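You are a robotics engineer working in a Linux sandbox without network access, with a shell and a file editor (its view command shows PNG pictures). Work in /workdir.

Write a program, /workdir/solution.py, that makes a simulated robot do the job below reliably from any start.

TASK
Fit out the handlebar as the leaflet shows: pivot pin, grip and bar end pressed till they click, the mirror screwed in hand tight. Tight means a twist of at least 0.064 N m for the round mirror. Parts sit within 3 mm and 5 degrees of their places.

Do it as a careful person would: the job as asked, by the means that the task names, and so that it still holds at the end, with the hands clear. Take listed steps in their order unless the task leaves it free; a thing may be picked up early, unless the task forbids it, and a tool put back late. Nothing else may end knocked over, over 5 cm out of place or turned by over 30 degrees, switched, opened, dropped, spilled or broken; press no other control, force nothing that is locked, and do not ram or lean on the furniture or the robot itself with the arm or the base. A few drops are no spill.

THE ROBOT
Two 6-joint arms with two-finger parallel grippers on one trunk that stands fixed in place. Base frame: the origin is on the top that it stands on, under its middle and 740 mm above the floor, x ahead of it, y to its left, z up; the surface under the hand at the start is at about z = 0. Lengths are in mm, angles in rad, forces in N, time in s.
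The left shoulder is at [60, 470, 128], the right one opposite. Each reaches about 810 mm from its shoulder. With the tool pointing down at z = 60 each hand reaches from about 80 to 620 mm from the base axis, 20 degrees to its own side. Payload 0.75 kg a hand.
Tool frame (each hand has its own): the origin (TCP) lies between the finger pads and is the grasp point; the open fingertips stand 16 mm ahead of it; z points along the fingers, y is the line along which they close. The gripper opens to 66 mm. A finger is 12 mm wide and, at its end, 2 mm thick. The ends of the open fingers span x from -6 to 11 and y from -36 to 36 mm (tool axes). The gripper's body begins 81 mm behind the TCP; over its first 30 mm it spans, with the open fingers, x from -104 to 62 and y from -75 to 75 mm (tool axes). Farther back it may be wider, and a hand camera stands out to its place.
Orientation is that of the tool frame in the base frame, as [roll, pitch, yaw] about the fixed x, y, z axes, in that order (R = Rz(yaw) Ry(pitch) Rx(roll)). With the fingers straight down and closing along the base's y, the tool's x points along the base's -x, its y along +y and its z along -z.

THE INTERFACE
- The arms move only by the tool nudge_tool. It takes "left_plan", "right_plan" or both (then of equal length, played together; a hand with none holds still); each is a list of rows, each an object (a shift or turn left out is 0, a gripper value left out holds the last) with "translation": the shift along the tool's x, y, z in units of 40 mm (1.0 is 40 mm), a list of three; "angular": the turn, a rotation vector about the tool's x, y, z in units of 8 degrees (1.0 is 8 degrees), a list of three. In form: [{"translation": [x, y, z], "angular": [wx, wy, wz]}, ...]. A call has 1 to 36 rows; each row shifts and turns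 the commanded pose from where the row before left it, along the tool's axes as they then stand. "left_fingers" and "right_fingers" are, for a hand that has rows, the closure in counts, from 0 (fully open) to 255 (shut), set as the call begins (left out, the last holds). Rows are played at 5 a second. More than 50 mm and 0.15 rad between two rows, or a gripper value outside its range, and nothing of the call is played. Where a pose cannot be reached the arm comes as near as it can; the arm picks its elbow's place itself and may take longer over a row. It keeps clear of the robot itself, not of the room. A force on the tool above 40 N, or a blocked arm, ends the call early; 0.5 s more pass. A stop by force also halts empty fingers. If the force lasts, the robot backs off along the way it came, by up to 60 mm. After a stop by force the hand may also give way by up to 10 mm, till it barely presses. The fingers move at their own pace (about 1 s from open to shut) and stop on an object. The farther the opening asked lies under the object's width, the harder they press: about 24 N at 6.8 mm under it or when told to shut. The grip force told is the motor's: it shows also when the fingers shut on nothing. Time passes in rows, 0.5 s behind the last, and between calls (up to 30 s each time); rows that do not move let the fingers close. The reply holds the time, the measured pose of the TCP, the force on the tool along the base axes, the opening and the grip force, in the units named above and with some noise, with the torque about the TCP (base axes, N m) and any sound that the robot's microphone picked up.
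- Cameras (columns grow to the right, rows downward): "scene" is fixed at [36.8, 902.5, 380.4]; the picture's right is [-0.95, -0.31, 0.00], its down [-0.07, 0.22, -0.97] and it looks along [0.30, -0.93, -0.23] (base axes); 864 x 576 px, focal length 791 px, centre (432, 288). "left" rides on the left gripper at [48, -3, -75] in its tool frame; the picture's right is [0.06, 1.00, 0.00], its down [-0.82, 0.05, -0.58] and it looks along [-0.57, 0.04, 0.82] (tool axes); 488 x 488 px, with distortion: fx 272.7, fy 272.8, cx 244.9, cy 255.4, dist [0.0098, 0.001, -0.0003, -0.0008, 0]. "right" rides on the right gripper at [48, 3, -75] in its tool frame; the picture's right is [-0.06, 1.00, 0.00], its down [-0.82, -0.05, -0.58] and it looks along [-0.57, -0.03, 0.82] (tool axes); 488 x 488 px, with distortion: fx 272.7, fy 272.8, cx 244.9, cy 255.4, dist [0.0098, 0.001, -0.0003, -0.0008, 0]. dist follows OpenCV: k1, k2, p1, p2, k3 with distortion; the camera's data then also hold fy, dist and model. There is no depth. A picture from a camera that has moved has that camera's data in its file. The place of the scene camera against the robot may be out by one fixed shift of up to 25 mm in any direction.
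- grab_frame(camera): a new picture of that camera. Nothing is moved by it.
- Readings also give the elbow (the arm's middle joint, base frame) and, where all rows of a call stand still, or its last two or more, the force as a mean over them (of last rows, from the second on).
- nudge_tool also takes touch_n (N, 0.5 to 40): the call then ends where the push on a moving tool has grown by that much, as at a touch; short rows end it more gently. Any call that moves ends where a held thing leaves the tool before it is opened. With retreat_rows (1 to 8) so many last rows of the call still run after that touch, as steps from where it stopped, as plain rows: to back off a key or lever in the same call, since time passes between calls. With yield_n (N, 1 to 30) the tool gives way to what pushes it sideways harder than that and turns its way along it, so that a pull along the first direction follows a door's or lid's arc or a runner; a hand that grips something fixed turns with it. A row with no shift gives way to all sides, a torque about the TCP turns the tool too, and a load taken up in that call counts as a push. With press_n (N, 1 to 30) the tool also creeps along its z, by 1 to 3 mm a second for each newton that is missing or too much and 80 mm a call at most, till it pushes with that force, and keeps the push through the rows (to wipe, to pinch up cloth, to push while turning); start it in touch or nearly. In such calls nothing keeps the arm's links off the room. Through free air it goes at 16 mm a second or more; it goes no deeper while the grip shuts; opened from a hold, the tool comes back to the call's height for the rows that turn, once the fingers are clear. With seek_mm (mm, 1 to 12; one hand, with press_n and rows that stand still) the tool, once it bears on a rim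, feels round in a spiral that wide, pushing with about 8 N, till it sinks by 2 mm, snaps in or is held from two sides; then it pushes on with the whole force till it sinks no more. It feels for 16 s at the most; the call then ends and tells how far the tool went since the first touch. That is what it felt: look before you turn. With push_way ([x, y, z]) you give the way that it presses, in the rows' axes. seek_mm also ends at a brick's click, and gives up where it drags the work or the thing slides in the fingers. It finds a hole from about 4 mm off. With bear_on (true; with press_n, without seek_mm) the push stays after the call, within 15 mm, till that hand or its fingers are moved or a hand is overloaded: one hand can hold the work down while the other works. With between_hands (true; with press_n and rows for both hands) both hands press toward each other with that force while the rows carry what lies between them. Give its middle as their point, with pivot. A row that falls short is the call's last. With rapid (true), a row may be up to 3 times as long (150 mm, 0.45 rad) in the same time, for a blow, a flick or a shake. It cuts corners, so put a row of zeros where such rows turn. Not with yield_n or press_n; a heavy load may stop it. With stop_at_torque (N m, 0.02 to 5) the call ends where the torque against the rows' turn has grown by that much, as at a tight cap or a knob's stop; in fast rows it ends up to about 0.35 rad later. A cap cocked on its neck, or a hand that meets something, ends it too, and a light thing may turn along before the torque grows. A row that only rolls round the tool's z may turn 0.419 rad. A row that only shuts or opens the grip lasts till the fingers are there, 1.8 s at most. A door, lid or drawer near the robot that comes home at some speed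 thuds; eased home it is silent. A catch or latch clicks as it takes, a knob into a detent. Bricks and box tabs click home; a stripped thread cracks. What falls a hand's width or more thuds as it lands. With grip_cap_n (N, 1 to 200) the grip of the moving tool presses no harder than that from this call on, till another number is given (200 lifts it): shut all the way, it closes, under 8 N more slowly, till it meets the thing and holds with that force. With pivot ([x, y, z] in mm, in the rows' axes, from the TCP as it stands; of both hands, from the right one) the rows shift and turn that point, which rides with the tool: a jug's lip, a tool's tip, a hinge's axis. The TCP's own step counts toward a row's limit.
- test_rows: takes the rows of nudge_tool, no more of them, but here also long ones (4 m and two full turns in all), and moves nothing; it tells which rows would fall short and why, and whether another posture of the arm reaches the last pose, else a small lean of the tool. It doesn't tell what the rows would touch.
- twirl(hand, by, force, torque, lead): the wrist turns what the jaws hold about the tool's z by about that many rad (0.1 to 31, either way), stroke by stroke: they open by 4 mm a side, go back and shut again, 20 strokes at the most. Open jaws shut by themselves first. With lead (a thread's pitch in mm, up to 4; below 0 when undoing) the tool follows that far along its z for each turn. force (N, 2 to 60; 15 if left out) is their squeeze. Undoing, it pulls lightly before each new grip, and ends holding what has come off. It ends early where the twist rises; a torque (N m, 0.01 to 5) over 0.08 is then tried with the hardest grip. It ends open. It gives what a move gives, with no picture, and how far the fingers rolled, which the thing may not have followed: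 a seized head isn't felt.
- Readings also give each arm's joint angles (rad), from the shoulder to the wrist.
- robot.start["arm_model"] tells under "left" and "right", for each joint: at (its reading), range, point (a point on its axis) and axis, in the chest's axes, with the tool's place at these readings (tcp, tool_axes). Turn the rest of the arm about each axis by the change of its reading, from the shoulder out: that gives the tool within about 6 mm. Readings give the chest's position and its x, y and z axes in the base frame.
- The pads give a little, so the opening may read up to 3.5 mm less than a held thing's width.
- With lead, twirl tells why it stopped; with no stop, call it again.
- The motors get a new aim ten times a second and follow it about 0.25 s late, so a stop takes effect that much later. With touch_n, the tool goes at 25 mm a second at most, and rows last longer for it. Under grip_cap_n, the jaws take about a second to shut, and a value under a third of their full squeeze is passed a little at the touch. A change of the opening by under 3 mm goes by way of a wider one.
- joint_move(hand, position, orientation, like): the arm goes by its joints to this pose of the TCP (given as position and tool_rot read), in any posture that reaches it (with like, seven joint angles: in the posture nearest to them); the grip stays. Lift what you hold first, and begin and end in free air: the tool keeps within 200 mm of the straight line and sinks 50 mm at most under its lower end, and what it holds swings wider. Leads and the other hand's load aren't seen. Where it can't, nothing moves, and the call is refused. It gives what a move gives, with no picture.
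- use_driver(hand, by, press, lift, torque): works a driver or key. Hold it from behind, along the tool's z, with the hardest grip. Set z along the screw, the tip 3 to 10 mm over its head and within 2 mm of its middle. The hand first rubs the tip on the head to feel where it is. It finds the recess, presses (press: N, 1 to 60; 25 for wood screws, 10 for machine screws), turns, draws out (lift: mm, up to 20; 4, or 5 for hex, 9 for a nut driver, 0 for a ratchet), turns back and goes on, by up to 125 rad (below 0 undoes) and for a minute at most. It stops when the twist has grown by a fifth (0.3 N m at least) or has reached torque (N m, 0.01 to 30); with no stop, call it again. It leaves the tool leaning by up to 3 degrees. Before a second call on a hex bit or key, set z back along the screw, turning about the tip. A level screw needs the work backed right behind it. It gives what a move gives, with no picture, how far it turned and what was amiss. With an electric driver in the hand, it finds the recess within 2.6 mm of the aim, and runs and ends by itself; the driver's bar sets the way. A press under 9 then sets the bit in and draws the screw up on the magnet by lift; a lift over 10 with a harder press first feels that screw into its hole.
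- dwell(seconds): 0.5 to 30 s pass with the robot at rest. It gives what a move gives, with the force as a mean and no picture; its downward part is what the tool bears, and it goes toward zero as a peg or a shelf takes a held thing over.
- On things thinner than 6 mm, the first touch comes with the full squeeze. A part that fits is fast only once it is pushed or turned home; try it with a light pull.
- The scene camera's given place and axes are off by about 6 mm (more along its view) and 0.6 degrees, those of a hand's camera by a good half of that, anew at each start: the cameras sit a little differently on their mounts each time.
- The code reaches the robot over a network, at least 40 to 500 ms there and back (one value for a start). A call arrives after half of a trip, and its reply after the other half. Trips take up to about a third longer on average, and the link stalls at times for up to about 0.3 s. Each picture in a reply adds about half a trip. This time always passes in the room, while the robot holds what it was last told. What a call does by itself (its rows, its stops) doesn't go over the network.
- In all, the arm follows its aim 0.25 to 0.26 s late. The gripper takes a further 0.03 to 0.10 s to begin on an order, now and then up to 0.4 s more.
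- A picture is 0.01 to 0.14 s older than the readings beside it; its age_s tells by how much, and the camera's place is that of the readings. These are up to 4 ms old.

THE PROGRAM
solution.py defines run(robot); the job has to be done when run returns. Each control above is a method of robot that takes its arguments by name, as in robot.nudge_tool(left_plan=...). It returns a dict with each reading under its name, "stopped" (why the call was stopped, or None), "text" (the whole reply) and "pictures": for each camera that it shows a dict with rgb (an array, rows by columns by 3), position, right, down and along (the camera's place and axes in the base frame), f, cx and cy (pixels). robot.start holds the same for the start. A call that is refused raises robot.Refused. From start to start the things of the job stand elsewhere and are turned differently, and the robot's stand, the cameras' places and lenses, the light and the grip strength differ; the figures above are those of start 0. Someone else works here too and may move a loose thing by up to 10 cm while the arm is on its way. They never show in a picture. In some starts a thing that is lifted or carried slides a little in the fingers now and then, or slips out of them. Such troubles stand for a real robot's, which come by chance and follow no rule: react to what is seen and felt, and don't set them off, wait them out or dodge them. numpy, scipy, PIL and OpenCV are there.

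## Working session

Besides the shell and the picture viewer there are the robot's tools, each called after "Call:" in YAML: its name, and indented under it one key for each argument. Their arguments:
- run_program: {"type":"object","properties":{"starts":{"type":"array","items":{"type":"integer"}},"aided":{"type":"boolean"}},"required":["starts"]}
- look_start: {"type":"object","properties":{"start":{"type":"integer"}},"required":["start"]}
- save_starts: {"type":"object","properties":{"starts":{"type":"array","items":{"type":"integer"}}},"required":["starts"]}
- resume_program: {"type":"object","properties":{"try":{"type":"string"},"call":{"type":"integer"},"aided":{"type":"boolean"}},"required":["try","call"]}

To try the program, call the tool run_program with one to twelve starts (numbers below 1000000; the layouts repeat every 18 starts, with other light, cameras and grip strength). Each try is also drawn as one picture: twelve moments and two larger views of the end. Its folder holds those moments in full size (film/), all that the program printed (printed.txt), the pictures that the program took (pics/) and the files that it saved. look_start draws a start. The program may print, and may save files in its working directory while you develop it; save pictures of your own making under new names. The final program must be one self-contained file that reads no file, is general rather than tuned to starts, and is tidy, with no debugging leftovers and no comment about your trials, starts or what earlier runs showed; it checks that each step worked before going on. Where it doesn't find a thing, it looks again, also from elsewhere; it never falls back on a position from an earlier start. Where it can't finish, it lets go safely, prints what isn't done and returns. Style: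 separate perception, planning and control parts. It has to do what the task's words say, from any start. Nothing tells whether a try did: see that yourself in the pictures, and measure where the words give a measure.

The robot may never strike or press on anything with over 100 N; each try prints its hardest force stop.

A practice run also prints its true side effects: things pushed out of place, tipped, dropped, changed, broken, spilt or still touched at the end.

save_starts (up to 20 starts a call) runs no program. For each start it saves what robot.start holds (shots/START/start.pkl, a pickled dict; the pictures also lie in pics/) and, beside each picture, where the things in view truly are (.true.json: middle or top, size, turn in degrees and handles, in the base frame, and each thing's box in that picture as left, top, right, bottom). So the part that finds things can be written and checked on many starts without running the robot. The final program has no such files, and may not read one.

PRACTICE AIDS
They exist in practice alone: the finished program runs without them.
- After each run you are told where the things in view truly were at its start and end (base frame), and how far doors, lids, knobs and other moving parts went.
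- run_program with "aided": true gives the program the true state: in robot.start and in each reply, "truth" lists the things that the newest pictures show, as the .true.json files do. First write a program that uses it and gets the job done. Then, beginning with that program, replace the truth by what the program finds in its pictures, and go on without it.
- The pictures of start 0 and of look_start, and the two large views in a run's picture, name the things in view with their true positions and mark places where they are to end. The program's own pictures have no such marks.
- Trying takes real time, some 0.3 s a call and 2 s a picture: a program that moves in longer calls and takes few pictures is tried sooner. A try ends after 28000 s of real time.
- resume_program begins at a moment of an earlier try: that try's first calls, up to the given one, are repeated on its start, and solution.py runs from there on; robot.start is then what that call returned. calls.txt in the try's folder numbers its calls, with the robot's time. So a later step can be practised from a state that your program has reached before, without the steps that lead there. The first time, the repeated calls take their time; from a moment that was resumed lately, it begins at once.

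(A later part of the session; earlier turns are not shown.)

```bash
cd /workdir; ls runs | tail -12; grep -v "call " runs/023_start3/log.txt | cut -c1-200 | tail -90
```

```text
021_start6
021_start7
021_start8
022_start0
022_start10
022_start3
023_start0
023_start1
023_start10
023_start3
023_start5
023_start7
[158 489s] adv to 9.7 f 2 pivot pin d 10.9 aside [-0.4  1.1  0. ] ang [0.1 0.2 0. ] F [-1. -1.  3.] w 11.8
[159 492s] adv to 3.9 f 2 pivot pin d 7.3 aside [-0.5  0.5  0. ] ang [0.2 0.1 0. ] F [-0. -0. 11.] w 11.8
[160 496s] adv to 0.3 f 2 pivot pin d 6.0 aside [-0.1  0.6  0. ] ang [ 0.2 -0.1  0. ] F [-2.  0. 12.] w 11.8
[161 499s] adv to -0.5 f 2 pivot pin d 2.6 aside [-0.2  0.4  0. ] ang [0.2 0.1 0. ] F [1. 0. 9.] w 11.8
[162 501s] adv to -0.5 f 2 pivot pin d 2.3 aside [-0.2  0.4  0. ] ang [0.2 0.1 0. ] F [-0.  0.  8.] w 11.8
[163 504s] adv to -0.5 f 6 pivot pin d 2.2 aside [-0.3  0.4  0. ] ang [0.2 0.1 0. ] F [ 1.  2. 19.] w 11.8
[164 507s] adv to -0.5 f 10 pivot pin d 2.2 aside [-0.2  0.4  0. ] ang [ 0.2 -0.   0. ] F [ 2.  1. 21.] w 11.8
[165 510s] adv to -0.5 f 14 pivot pin d 2.2 aside [-0.2  0.4  0. ] ang [ 0.2 -0.   0. ] F [ 2.  1. 26.] w 11.8
[166 513s] adv to -0.5 f 18 pivot pin d 2.2 aside [-0.3  0.3  0. ] ang [ 0.3 -0.2  0. ] F [-0.  0. 24.] w 11.8
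[167 516s] adv to -0.5 f 22 pivot pin d 2.2 aside [-0.2  0.5  0. ] ang [ 0.3 -0.3  0. ] F [ 0.  1. 26.] w 11.8
[170 521s]   see 170_r handlebar stub OK sup 0.83 n 347 like 0.72  moved [ 0.1 -0.1 -0.1] [-0. -0.  0.]
[170 522s]   see 170_l handlebar stub OK sup 0.83 n 553 like 0.74  moved [-0.1 -0.   0.3] [-0. -0. -0.]
[170 522s]   see 170_l lever board NO sup 0.88 n 31 like 0.44  moved [0. 0. 0.] [0. 0. 0.]
[170 522s]   see 170_l pivot pin NO sup 0.82 n 13 like 1.00  moved [0. 0. 0.] [0. 0. 0.]
[170 522s] PRINT fit the pivot pin: the pivot pin is not seen in the hand
[170 522s] > recover
[171 527s] > drive left pivot pin
[172 529s] adv to -0.5 f 2 pivot pin d 2.0 aside [0.1 0.3 0. ] ang [ 0.1 -0.3  0. ] F [-4. -2.  7.] w 11.8
[173 532s] adv to -0.5 f 6 pivot pin d 2.1 aside [0.  0.3 0. ] ang [ 0.1 -0.2  0. ] F [-9. -3.  9.] w 11.8
[174 535s] adv to -0.5 f 10 pivot pin d 2.1 aside [-0.1  0.3  0. ] ang [ 0.1 -0.2  0. ] F [-3. -0. 17.] w 11.8
[175 538s] adv to -0.5 f 14 pivot pin d 2.1 aside [-0.1  0.3  0. ] ang [ 0.1 -0.2  0. ] F [ 1.  1. 23.] w 11.8
[176 542s] adv to -0.5 f 18 pivot pin d 2.1 aside [-0.1  0.3  0. ] ang [ 0.1 -0.2  0. ] F [ 0.  1. 23.] w 11.8
[177 545s] adv to -0.5 f 22 pivot pin d 2.1 aside [-0.1  0.3  0. ] ang [ 0.1 -0.3  0. ] F [ 1.  2. 28.] w 11.8
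[180 550s]   see 180_r handlebar stub OK sup 0.84 n 347 like 0.73  moved [-0.  -0.1 -0. ] [-0. -0.  0.]
[180 550s]   see 180_l handlebar stub OK sup 0.82 n 548 like 0.72  moved [-0. -0.  0.] [ 0. -0. -0.]
[180 550s]   see 180_l lever board NO sup 0.89 n 31 like 0.35  moved [0. 0. 0.] [0. 0. 0.]
[180 550s]   see 180_l pivot pin NO sup 0.82 n 13 like 0.98  moved [0. 0. 0.] [0. 0. 0.]
[180 550s] PRINT fit the pivot pin: the pivot pin is not seen in the hand
[180 550s] > recover
[181 556s] > drive left pivot pin
[182 558s] adv to -0.5 f 2 pivot pin d 2.0 aside [0.  0.3 0. ] ang [ 0.1 -0.3  0. ] F [-5. -2.  8.] w 11.8
[183 561s] adv to -0.5 f 6 pivot pin d 2.1 aside [-0.   0.3  0. ] ang [ 0.1 -0.2  0. ] F [-8. -2.  9.] w 11.8
[184 563s] adv to -0.5 f 10 pivot pin d 2.1 aside [-0.   0.3  0. ] ang [ 0.1 -0.2  0. ] F [-4.  1. 16.] w 11.8
[185 566s] adv to -0.5 f 14 pivot pin d 2.1 aside [-0.   0.3  0. ] ang [ 0.2 -0.2  0. ] F [ 1.  2. 23.] w 11.8
[186 569s] adv to -0.5 f 18 pivot pin d 2.1 aside [-0.   0.3  0. ] ang [ 0.2 -0.2  0. ] F [-0.  3. 24.] w 11.8
[187 572s] adv to -0.5 f 22 pivot pin d 2.2 aside [-0.1  0.3  0. ] ang [ 0.2 -0.2  0. ] F [-0.  2. 28.] w 11.8
[190 577s]   see 190_r handlebar stub OK sup 0.84 n 345 like 0.72  moved [-0.  -0.   0.1] [-0. -0.  0.]
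[190 577s]   see 190_l handlebar stub OK sup 0.83 n 554 like 0.74  moved [-0.1 -0.  -0. ] [-0.  0. -0.]
[190 577s]   see 190_l lever board NO sup 0.91 n 31 like 0.44  moved [0. 0. 0.] [0. 0. 0.]
[190 577s]   see 190_l pivot pin NO sup 0.78 n 13 like 0.99  moved [0. 0. 0.] [0. 0. 0.]
[190 577s] PRINT fit the pivot pin: the pivot pin is not seen in the hand
[190 577s] > recover
[191 582s] > drive left pivot pin
[192 584s] adv to -0.5 f 2 pivot pin d 2.1 aside [0.  0.3 0. ] ang [ 0.2 -0.2  0. ] F [-6. -0.  7.] w 11.8
[193 587s] adv to -0.5 f 6 pivot pin d 2.1 aside [0.  0.3 0. ] ang [ 0.2 -0.2  0. ] F [-2.  1. 14.] w 11.8
[194 591s] adv to -0.5 f 10 pivot pin d 2.1 aside [0.  0.3 0. ] ang [ 0.2 -0.2  0. ] F [-5. -0. 13.] w 11.8
[195 594s] adv to -0.5 f 14 pivot pin d 2.1 aside [0.  0.4 0. ] ang [ 0.3 -0.2  0. ] F [-5.  0. 17.] w 11.8
[196 597s] adv to -0.5 f 18 pivot pin d 2.0 aside [0.  0.4 0. ] ang [ 0.3 -0.2  0. ] F [-0.  1. 23.] w 11.8
[197 599s] adv to -0.5 f 22 pivot pin d 2.1 aside [0.  0.4 0. ] ang [ 0.3 -0.2  0. ] F [-4. -0. 24.] w 11.8
[200 604s]   see 200_r handlebar stub OK sup 0.83 n 339 like 0.74  moved [0.  0.1 0.1] [-0. -0.  0.]
[200 604s]   see 200_l handlebar stub OK sup 0.82 n 554 like 0.72  moved [ 0.1 -0.   0. ] [-0.  0.  0.]
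[200 604s]   see 200_l lever board NO sup 0.89 n 32 like 0.38  moved [0. 0. 0.] [0. 0. 0.]
[200 604s]   see 200_l pivot pin NO sup 0.80 n 13 like 1.00  moved [0. 0. 0.] [0. 0. 0.]
[200 604s] PRINT fit the pivot pin: the pivot pin is not seen in the hand
[200 604s] > recover
[201 608s] > drive left pivot pin
[202 610s] adv to -0.5 f 2 pivot pin d 2.0 aside [-0.1  0.3  0. ] ang [ 0.  -0.1  0. ] F [-7. -1.  7.] w 11.8
[203 613s] adv to -0.5 f 6 pivot pin d 2.0 aside [-0.2  0.3  0. ] ang [ 0.2 -0.1  0. ] F [ 1.  2. 19.] w 11.8
[204 616s] adv to -0.5 f 10 pivot pin d 2.0 aside [-0.2  0.3  0. ] ang [ 0.2 -0.1  0. ] F [ 1.  3. 21.] w 11.8
[205 619s] adv to -0.5 f 14 pivot pin d 2.0 aside [-0.2  0.3  0. ] ang [ 0.2 -0.1  0. ] F [ 2.  3. 25.] w 11.8
[206 621s] adv to -0.5 f 18 pivot pin d 2.0 aside [-0.1  0.3  0. ] ang [ 0.2 -0.1  0. ] F [-1.  1. 22.] w 11.8
[207 624s] adv to -0.5 f 22 pivot pin d 2.1 aside [-0.1  0.3  0. ] ang [ 0.2 -0.1  0. ] F [ 0.  2. 27.] w 11.8
[210 629s]   see 210_r handlebar stub OK sup 0.83 n 338 like 0.73  moved [ 0. -0.  0.] [-0. -0.  0.]
[210 629s]   see 210_l handlebar stub OK sup 0.83 n 554 like 0.73  moved [0. 0. 0.] [ 0. -0. -0.]
[210 629s]   see 210_l lever board NO sup 0.86 n 33 like 0.41  moved [0. 0. 0.] [0. 0. 0.]
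[210 629s]   see 210_l pivot pin NO sup 0.81 n 12 like 1.00  moved [0. 0. 0.] [0. 0. 0.]
[210 629s] PRINT fit the pivot pin: the pivot pin is not seen in the hand
[210 629s] > recover
[211 633s] > drive left pivot pin
[212 635s] adv to -0.5 f 2 pivot pin d 2.0 aside [-0.1  0.3  0. ] ang [0.1 0.  0. ] F [-7. -1.  6.] w 11.8
[213 638s] adv to -0.5 f 6 pivot pin d 2.0 aside [-0.1  0.3  0. ] ang [0.1 0.  0. ] F [ 2.  2. 19.] w 11.8
[214 641s] adv to -0.5 f 10 pivot pin d 2.0 aside [-0.1  0.3  0. ] ang [ 0.1 -0.1  0. ] F [ 1.  2. 21.] w 11.8
[215 643s] adv to -0.5 f 14 pivot pin d 2.0 aside [-0.1  0.3  0. ] ang [ 0.1 -0.1  0. ] F [ 2.  2. 24.] w 11.8
[216 646s] adv to -0.5 f 18 pivot pin d 2.0 aside [-0.1  0.3  0. ] ang [ 0.2 -0.1  0. ] F [ 4.  3. 27.] w 11.8
[217 649s] adv to -0.5 f 22 pivot pin d 2.1 aside [-0.1  0.3  0. ] ang [ 0.2 -0.1  0. ] F [ 0.  2. 26.] w 11.8
[220 653s]   see 220_r handlebar stub OK sup 0.83 n 339 like 0.73  moved [ 0. -0.  0.] [-0. -0.  0.]
[220 654s]   see 220_l handlebar stub OK sup 0.83 n 555 like 0.74  moved [-0.1 -0.  -0. ] [ 0.  0. -0.]
[220 654s]   see 220_l lever board NO sup 0.84 n 33 like 0.43  moved [0. 0. 0.] [0. 0. 0.]
[220 654s]   see 220_l pivot pin NO sup 0.84 n 12 like 0.99 S moved [0. 0. 0.] [0. 0. 0.]
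[220 654s] PRINT fit the pivot pin: the pivot pin is not seen in the hand
[220 654s] STEP fit the pivot pin False sim 364 s cpu 60 s
[220 654s]   TRUE pivot pin [-72.6  37.2  91. ] yaw 34.0 tilt 2 stub [241.0, -10.0, 57.0] -86.0
[220 654s] checkpoint 4
[220 654s] > let_go left pivot pin
[222 658s] > draw_back left
[224 663s] > park left
[225 668s] > park right
[226 675s] STEP clear the hands True sim 380 s cpu 61 s
[226 675s] checkpoint 5
[226 675s] PRINT Not done: fit the pivot pin; fit the thrust ring; fit the throttle tube; fit the hand grip; fit the bar end; fit the mirror
```

```bash
cd /workdir; grep -n "slide_stub" -A22 runs/023_start1/log.txt | cut -c1-230 | head -90
```

```text
70:[33 125s] > slide_stub
71-[34 134s]    call nudge_tool L [293.5, 403.5, 109.5] [0.1, -0.1, 0.5] 66.1 R [322.8, -131.8, 138.2] [1.4, 2.1, 1.5] 66.1 t 91.3
72-[35 141s]    call nudge_tool L [241.1, 42.5, 134.0] [-0.5, 0.7, -1.8] 66.1 R [322.7, -131.5, 138.6] [0.8, 0.2, -0.7] 66.1 t 97.1
73-[36 143s]    call dwell L [241.1, 42.5, 134.2] [-0.7, 0.5, -1.5] 66.1 R [322.7, -131.4, 138.7] [0.3, -0.3, -0.7] 66.1 t 98.7
74-[38 146s]   see 038_r handlebar stub OK sup 0.87 n 381 like 0.85 S moved [ 3.2 -5.4  2.2] [-0.2 -1.2 -1.4]
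75-[38 146s]   see 038_l handlebar stub OK sup 0.85 n 521 like 0.85  moved [-1.4  0.4 -0.2] [-0.1  0.3  0.1]
76-[38 146s]   see 038_l grip board NO sup 0.96 n 32 like 0.72  moved [0. 0. 0.] [0. 0. 0.]
77-[39 150s]    call nudge_tool L [241.1, 42.4, 134.7] [-0.8, 0.0, -0.1] 66.1 R [337.6, -124.7, 95.6] [1.0, 0.6, -0.5] 66.1 t 103.3
78-[39 150s]   settle right True 0 from [ 0.6  1.  -0.5] [ 0.  -0.1  0. ] to [ 0.6  1.  -0.5] [ 0.  -0.1  0. ] trim [0. 0. 0. 0. 0. 0.]
79-[40 153s]    call nudge_tool L [244.9, 35.0, 88.3] [0.7, -0.5, 0.8] 66.1 R [337.6, -124.7, 95.8] [0.2, 0.4, -1.0] 66.1 t 105.7
80-[40 153s]   settle left True 0 from [0.4 0.4 0.9] [ 0.1  0.3 -0.1] to [0.4 0.4 0.9] [ 0.1  0.3 -0.1] trim [0. 0. 0. 0. 0. 0.]
81-[41 156s]    call nudge_tool L [245.1, 34.9, 88.5] [-0.4, -1.5, 0.2] 66.1 R [337.1, -124.3, 95.8] [1.5, 3.1, 0.2] 46.3 t 108.0
82-[42 159s]    call nudge_tool L [245.3, 33.8, 88.8] [0.3, -3.1, 0.3] 21.8 R [337.1, -124.3, 95.8] [3.2, 4.6, 0.1] 46.3 t 109.8
83-[43 166s] REPLY nudge_tool ['stopped in row 10 (right hand): the force on the tool passed its limit at 40 N (the readings are from after the stop); the commanded pose is now the measured one']
84-[43 166s]    call nudge_tool L [246.5, 33.2, 87.0] [2.8, -7.0, 5.6] 22.0 R [355.4, -107.8, 96.9] [5.4, 6.3, 8.0] 47.2 t 113.1
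85-[44 168s]    call nudge_tool L [246.4, 33.2, 86.9] [3.8, -10.0, -8.7] 21.8 R [355.3, -107.8, 97.0] [7.4, 10.6, -3.8] 47.0 t 114.3
86-[45 171s]    call nudge_tool L [246.3, 33.2, 86.9] [4.5, -11.2, -8.2] 21.8 R [355.5, -107.6, 100.0] [3.5, 6.6, -0.8] 65.9 t 115.7
87-[46 173s]    call nudge_tool L [246.6, 33.1, 90.6] [3.7, -7.0, -1.0] 65.9 R [355.4, -107.8, 100.2] [3.9, 5.7, -0.8] 65.9 t 117.5
88-[47 176s]    call nudge_tool L [246.5, 33.3, 90.9] [2.5, -6.6, -0.7] 65.9 R [341.8, -117.0, 150.4] [-2.4, -2.2, -2.3] 65.9 t 120.0
89-[48 179s]    call nudge_tool L [239.4, 36.9, 147.8] [0.9, -1.1, 1.2] 65.9 R [342.1, -116.8, 150.8] [0.0, -0.7, -0.4] 65.9 t 122.4
90-[48 179s] PRINT turn the stub to the arms: a move ended early (stopped in row 10 (right hand): the force on the tool passed its limit at 40 N (the readings are from after the stop); the commanded pose is now the measured one)
91-[48 179s] > recover
92-[49 182s]    call dwell L [239.3, 36.9, 147.9] [0.4, -1.3, -0.5] 65.9 R [342.2, -117.0, 151.1] [-0.3, 0.5, -1.3] 65.9 t 124.8
--
94:[49 184s] > slide_stub
95-[50 186s]    call joint_move L [239.1, 37.0, 147.9] [0.7, -0.6, 0.7] 65.9 R [342.3, -116.9, 151.4] [-0.6, 0.2, -0.8] 65.9 t 127.7
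96-[51 188s]    call nudge_tool L [239.1, 37.0, 147.9] [0.7, -1.9, -0.3] 65.9 R [341.0, -115.0, 139.0] [-0.3, -0.1, -0.7] 65.9 t 129.3
97-[52 190s]    call joint_move L [239.1, 37.1, 148.0] [1.2, -1.5, -0.6] 65.9 R [341.0, -114.9, 139.2] [-0.5, -0.5, -1.2] 65.9 t 130.6
98-[53 192s]    call nudge_tool L [236.5, 42.6, 132.7] [0.1, 1.1, -1.2] 65.9 R [341.0, -114.9, 139.3] [-0.1, 0.2, -1.2] 65.9 t 132.2
99-[54 193s]    call dwell L [236.4, 42.5, 133.0] [-0.3, 1.9, -2.5] 65.9 R [341.0, -114.8, 139.5] [-0.6, 0.1, -1.4] 65.9 t 133.7
100-[56 196s]   see 056_r handlebar stub OK sup 0.85 n 420 like 0.87 S moved [-2.7 -0.6  0.1] [-0.  -0.1 -0.5]
101-[56 197s]   see 056_l handlebar stub OK sup 0.85 n 511 like 0.85  moved [-0.2  0.2 -0. ] [-0.   0.1  0.3]
102-[57 200s]    call nudge_tool L [236.4, 42.1, 133.5] [-0.5, 1.1, -1.5] 65.9 R [356.1, -110.8, 96.2] [-0.6, -0.5, -1.4] 65.9 t 138.2
103-[57 200s]   settle right True 0 from [-0.  -0.  -0.8] [-0.1  0.1 -0.1] to [-0.  -0.  -0.8] [-0.1  0.1 -0.1] trim [0. 0. 0. 0. 0. 0.]
104-[58 203s]    call nudge_tool L [245.1, 35.0, 87.3] [0.6, -2.3, 0.7] 65.9 R [356.3, -110.9, 96.4] [-0.2, 0.2, -0.4] 65.9 t 140.6
105-[59 205s]    call nudge_tool L [245.2, 35.0, 89.2] [0.2, 1.6, -2.1] 65.9 R [356.4, -110.9, 96.5] [-0.5, 0.1, -0.2] 65.9 t 142.2
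106-[59 205s]   settle left True 1 from [0.4 0.1 1.8] [-0.   0.3 -0.2] to [-0.   0.2 -0.1] [0.1 0.2 0.1] trim [ 0.  0.  0.  0.  0. -1.]
107-[60 208s]    call nudge_tool L [245.4, 34.8, 89.7] [-0.7, 2.5, -2.0] 65.9 R [356.8, -110.6, 96.9] [3.8, 4.4, 2.1] 46.3 t 144.3
108-[61 212s]    call nudge_tool L [244.9, 34.6, 89.9] [-2.0, 2.2, 0.2] 21.8 R [356.8, -110.6, 96.9] [1.9, 5.7, 1.6] 46.3 t 146.3
109-[62 218s] REPLY nudge_tool ['stopped in row 9 (right hand): the force on the tool passed its limit at 40 N (the readings are from after the stop); the commanded pose is now the measured one']
110-[62 218s]    call nudge_tool L [245.0, 36.3, 89.9] [1.1, -3.5, 6.7] 22.5 R [368.7, -93.6, 97.2] [11.0, 14.2, 4.7] 46.4 t 149.2
111-[63 220s]    call nudge_tool L [244.8, 36.2, 89.9] [1.5, -1.4, -6.2] 22.1 R [368.7, -93.7, 97.3] [13.5, 16.2, -2.9] 46.4 t 150.4
112-[64 222s]    call nudge_tool L [244.7, 36.1, 90.0] [1.0, -2.7, -11.5] 22.1 R [367.7, -95.3, 99.5] [4.2, 6.6, -1.8] 66.1 t 151.8
113-[65 225s]    call nudge_tool L [244.9, 36.0, 91.7] [1.6, -4.8, -1.3] 65.9 R [367.5, -95.6, 99.7] [4.7, 5.5, -1.4] 66.1 t 153.6
114-[66 227s]    call nudge_tool L [245.1, 35.8, 92.4] [2.9, -5.5, -0.8] 65.9 R [354.1, -106.6, 152.1] [2.5, 3.8, 0.9] 66.1 t 156.0
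115-[67 231s]    call nudge_tool L [236.5, 39.2, 148.4] [-0.1, -1.3, 0.6] 65.9 R [354.1, -106.9, 152.1] [3.4, 3.3, 0.6] 66.1 t 158.5
116-[67 231s] PRINT turn the stub to the arms: a move ended early (stopped in row 9 (right hand): the force on the tool passed its limit at 40 N (the readings are from after the stop); the commanded pose is now the measured one)
--
120:[68 234s] > slide_stub
121-[69 238s]    call joint_move L [236.4, 39.3, 148.5] [0.3, -2.3, 0.1] 65.9 R [354.1, -107.2, 152.5] [1.9, 1.8, 1.0] 66.1 t 163.7
122-[70 242s]    call nudge_tool L [287.5, 383.4, 281.3] [0.4, 0.1, 1.9] 65.9 R [354.1, -107.4, 152.6] [0.9, 0.9, 0.1] 66.1 t 167.9
123-[71 245s]    call joint_move L [287.5, 383.4, 281.2] [0.2, -1.1, 1.4] 65.9 R [354.1, -107.5, 152.7] [1.6, 2.6, 0.9] 66.1 t 169.4
124-[72 248s]    call nudge_tool L [287.5, 383.5, 281.1] [-0.2, -0.1, -0.1] 65.9 R [355.1, -76.8, 137.9] [0.1, 2.2, -0.4] 66.1 t 172.2
125-[73 257s]    call nudge_tool L [262.4, 138.6, 179.6] [-4.7, 5.3, -2.0] 65.9 R [355.2, -76.8, 137.8] [1.1, 2.0, -0.2] 66.1 t 180.8
126-[74 261s]    call nudge_tool L [225.7, 66.6, 134.3] [0.1, 0.5, -0.9] 65.9 R [355.2, -76.8, 137.9] [1.4, 1.9, 0.1] 66.1 t 184.0
127-[75 263s]    call dwell L [225.8, 66.5, 134.5] [0.6, -0.3, -0.9] 65.9 R [355.2, -76.8, 137.9] [0.4, 1.5, -0.1] 66.1 t 185.4
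128-[77 267s]   see 077_r handlebar stub OK sup 0.85 n 463 like 0.74 S moved [-1.7  2.4 -2.2] [ 0.2 -0.  -0.1]
129-[77 268s]   see 077_l handlebar stub OK sup 0.90 n 188 like 0.80  moved [ 1.2  0.  -0.5] [ 0.3 -0.2 -0.1]
130-[77 268s]   see 077_l lever board NO sup 0.99 n 23 like 0.63  moved [0. 0. 0.] [0. 0. 0.]
131-[78 272s]    call nudge_tool L [225.5, 66.0, 134.8] [0.7, -1.1, -0.6] 65.9 R [365.8, -91.7, 91.3] [1.1, 1.3, 0.2] 66.1 t 190.2
132-[79 273s]    call nudge_tool L [225.5, 65.9, 135.0] [0.4, 0.3, -0.3] 65.9 R [366.0, -91.3, 91.5] [-0.6, -2.0, -1.2] 66.1 t 191.9
133-[80 276s]    call nudge_tool L [225.5, 65.8, 135.1] [0.6, -0.6, -0.9] 65.9 R [366.3, -91.2, 92.6] [-0.1, -2.6, -2.0] 66.1 t 193.6
134-[80 276s]   settle right False 2 from [ 0.7 -1.2  2. ] [ 0.1  0.1 -0.1] to [ 0.2 -0.5  0.8] [-0.   0.1 -0. ] trim [ 0.   0.  -2.   0.   1.3  0. ]
135-[81 278s]    call nudge_tool L [216.4, 57.1, 92.8] [-0.3, 1.0, -1.1] 65.9 R [366.3, -90.9, 93.1] [-0.5, -1.1, -1.6] 66.1 t 196.1
136-[81 278s]   settle left True 0 from [0.4 0.1 0.3] [ 0.2 -0.2 -0.1] to [0.4 0.1 0.3] [ 0.2 -0.2 -0.1] trim [ 0.   0.   0.   0.   0.  -0.2]
137-[82 282s]    call nudge_tool L [216.4, 57.0, 93.0] [0.5, -0.5, -0.7] 65.9 R [366.2, -90.3, 93.1] [0.3, 0.8, -0.4] 40.0 t 198.2
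138-[83 285s]    call nudge_tool L [216.5, 57.1, 93.1] [-1.2, 1.5, -0.1] 21.4 R [366.2, -90.3, 93.1] [0.8, 0.8, 0.4] 40.0 t 200.0
139-[84 302s]    call nudge_tool L [198.8, -33.8, 77.6] [-1.3, 11.6, -5.4] 20.0 R [385.3, 34.0, 93.1] [3.5, -20.7, -0.5] 40.9 t 208.7
140-[85 307s]    call nudge_tool L [203.2, -43.2, 77.4] [-3.4, 16.0, -6.0] 20.2 R [377.9, 48.6, 93.4] [0.4, -28.4, 0.0] 41.0 t 210.8
141-[86 309s]    call nudge_tool L [203.2, -43.3, 77.4] [0.5, -0.9, 4.1] 20.0 R [378.2, 48.8, 93.3] [4.1, 7.4, 6.1] 40.9 t 212.0
142-[87 312s]    call nudge_tool L [203.2, -43.3, 77.4] [1.0, -4.7, 0.3] 20.0 R [378.3, 48.6, 94.8] [-5.0, -7.8, -2.1] 65.9 t 213.6
--
149:[93 326s] > slide_stub
150-[94 334s]    call nudge_tool L [198.5, -29.8, 119.9] [0.1, 1.6, -1.8] 66.1 R [298.9, -373.3, 279.5] [2.0, 1.3, 1.1] 65.9 t 230.2
151-[95 339s]    call nudge_tool L [390.4, 65.7, 143.2] [6.5, -6.1, 2.9] 66.1 R [298.8, -373.8, 279.4] [1.8, 1.3, 0.7] 65.9 t 234.2
152-[96 344s]    call nudge_tool L [390.3, 65.9, 142.7] [3.8, -3.3, 1.3] 66.1 R [197.0, -55.4, 137.7] [0.4, -1.5, -0.6] 65.9 t 238.8
153-[97 345s]    call dwell L [390.2, 65.9, 142.7] [4.0, -3.7, 1.2] 66.1 R [196.2, -54.9, 137.9] [-0.8, -3.1, -1.8] 65.9 t 240.3
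154-[99 349s]   see 099_l handlebar stub OK sup 0.83 n 624 like 0.81  moved [1.3 0.8 0.2] [ 0.2 -0.1 -0.1]
155-[99 349s]   see 099_r handlebar stub OK sup 0.86 n 534 like 0.85  moved [ 0.6 -0.4 -1.1] [ 0.2 -0.1 -0.1]
156-[99 349s]   see 099_l lever board NO sup 0.88 n 32 like 0.30  moved [0. 0. 0.] [0. 0. 0.]
157-[99 349s]   see 099_r lever board NO sup 0.99 n 31 like 0.58  moved [0. 0. 0.] [0. 0. 0.]
158-[100 352s]    call nudge_tool L [381.6, 62.9, 96.4] [-5.0, 4.9, -2.8] 66.1 R [196.3, -54.6, 138.8] [0.1, -0.9, -1.0] 65.9 t 245.1
159-[101 354s]    call nudge_tool L [383.5, 61.0, 98.3] [5.5, -5.6, 2.7] 66.1 R [196.3, -54.5, 139.0] [0.0, -0.5, -1.3] 65.9 t 246.7
160-[101 354s]   settle left True 1 from [-0.4 -1.8  0.7] [-0.  -0.1 -0. ] to [-0.1  0.9 -1.4] [-0.7  0.   0. ] trim [ 0.   0.   1.   0.  -0.4 -0.1]
161-[102 357s]    call nudge_tool L [383.4, 61.1, 98.0] [4.5, -4.0, 1.9] 66.1 R [202.3, -51.0, 93.5] [1.2, 2.6, 1.4] 65.9 t 249.1
162-[102 357s]   settle right True 0 from [-0.7  0.6 -0.5] [-0.  -0.2  0.1] to [-0.7  0.6 -0.5] [-0.  -0.2  0.1] trim [ 0.   0.  -0.5  0.   0.3  0. ]
163-[103 359s]    call nudge_tool L [382.8, 61.9, 98.0] [-1.3, 1.9, 0.1] 40.0 R [202.3, -51.2, 93.5] [0.8, 2.4, -0.2] 65.9 t 251.3
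164-[104 362s]    call nudge_tool L [382.8, 61.9, 98.0] [-2.3, 2.2, -0.3] 40.0 R [202.8, -51.6, 93.2] [-0.3, 2.6, 1.0] 21.8 t 253.1
165-[105 377s]    call nudge_tool L [249.6, 123.6, 95.7] [17.0, -9.8, 0.3] 40.0 R [252.9, -92.9, 94.0] [-4.9, -1.6, -19.6] 20.5 t 261.1
166-[106 380s]    call nudge_tool L [249.9, 123.1, 95.6] [5.3, -5.1, -1.6] 40.0 R [253.0, -93.4, 93.2] [2.1, 5.1, -6.9] 20.5 t 262.2
```

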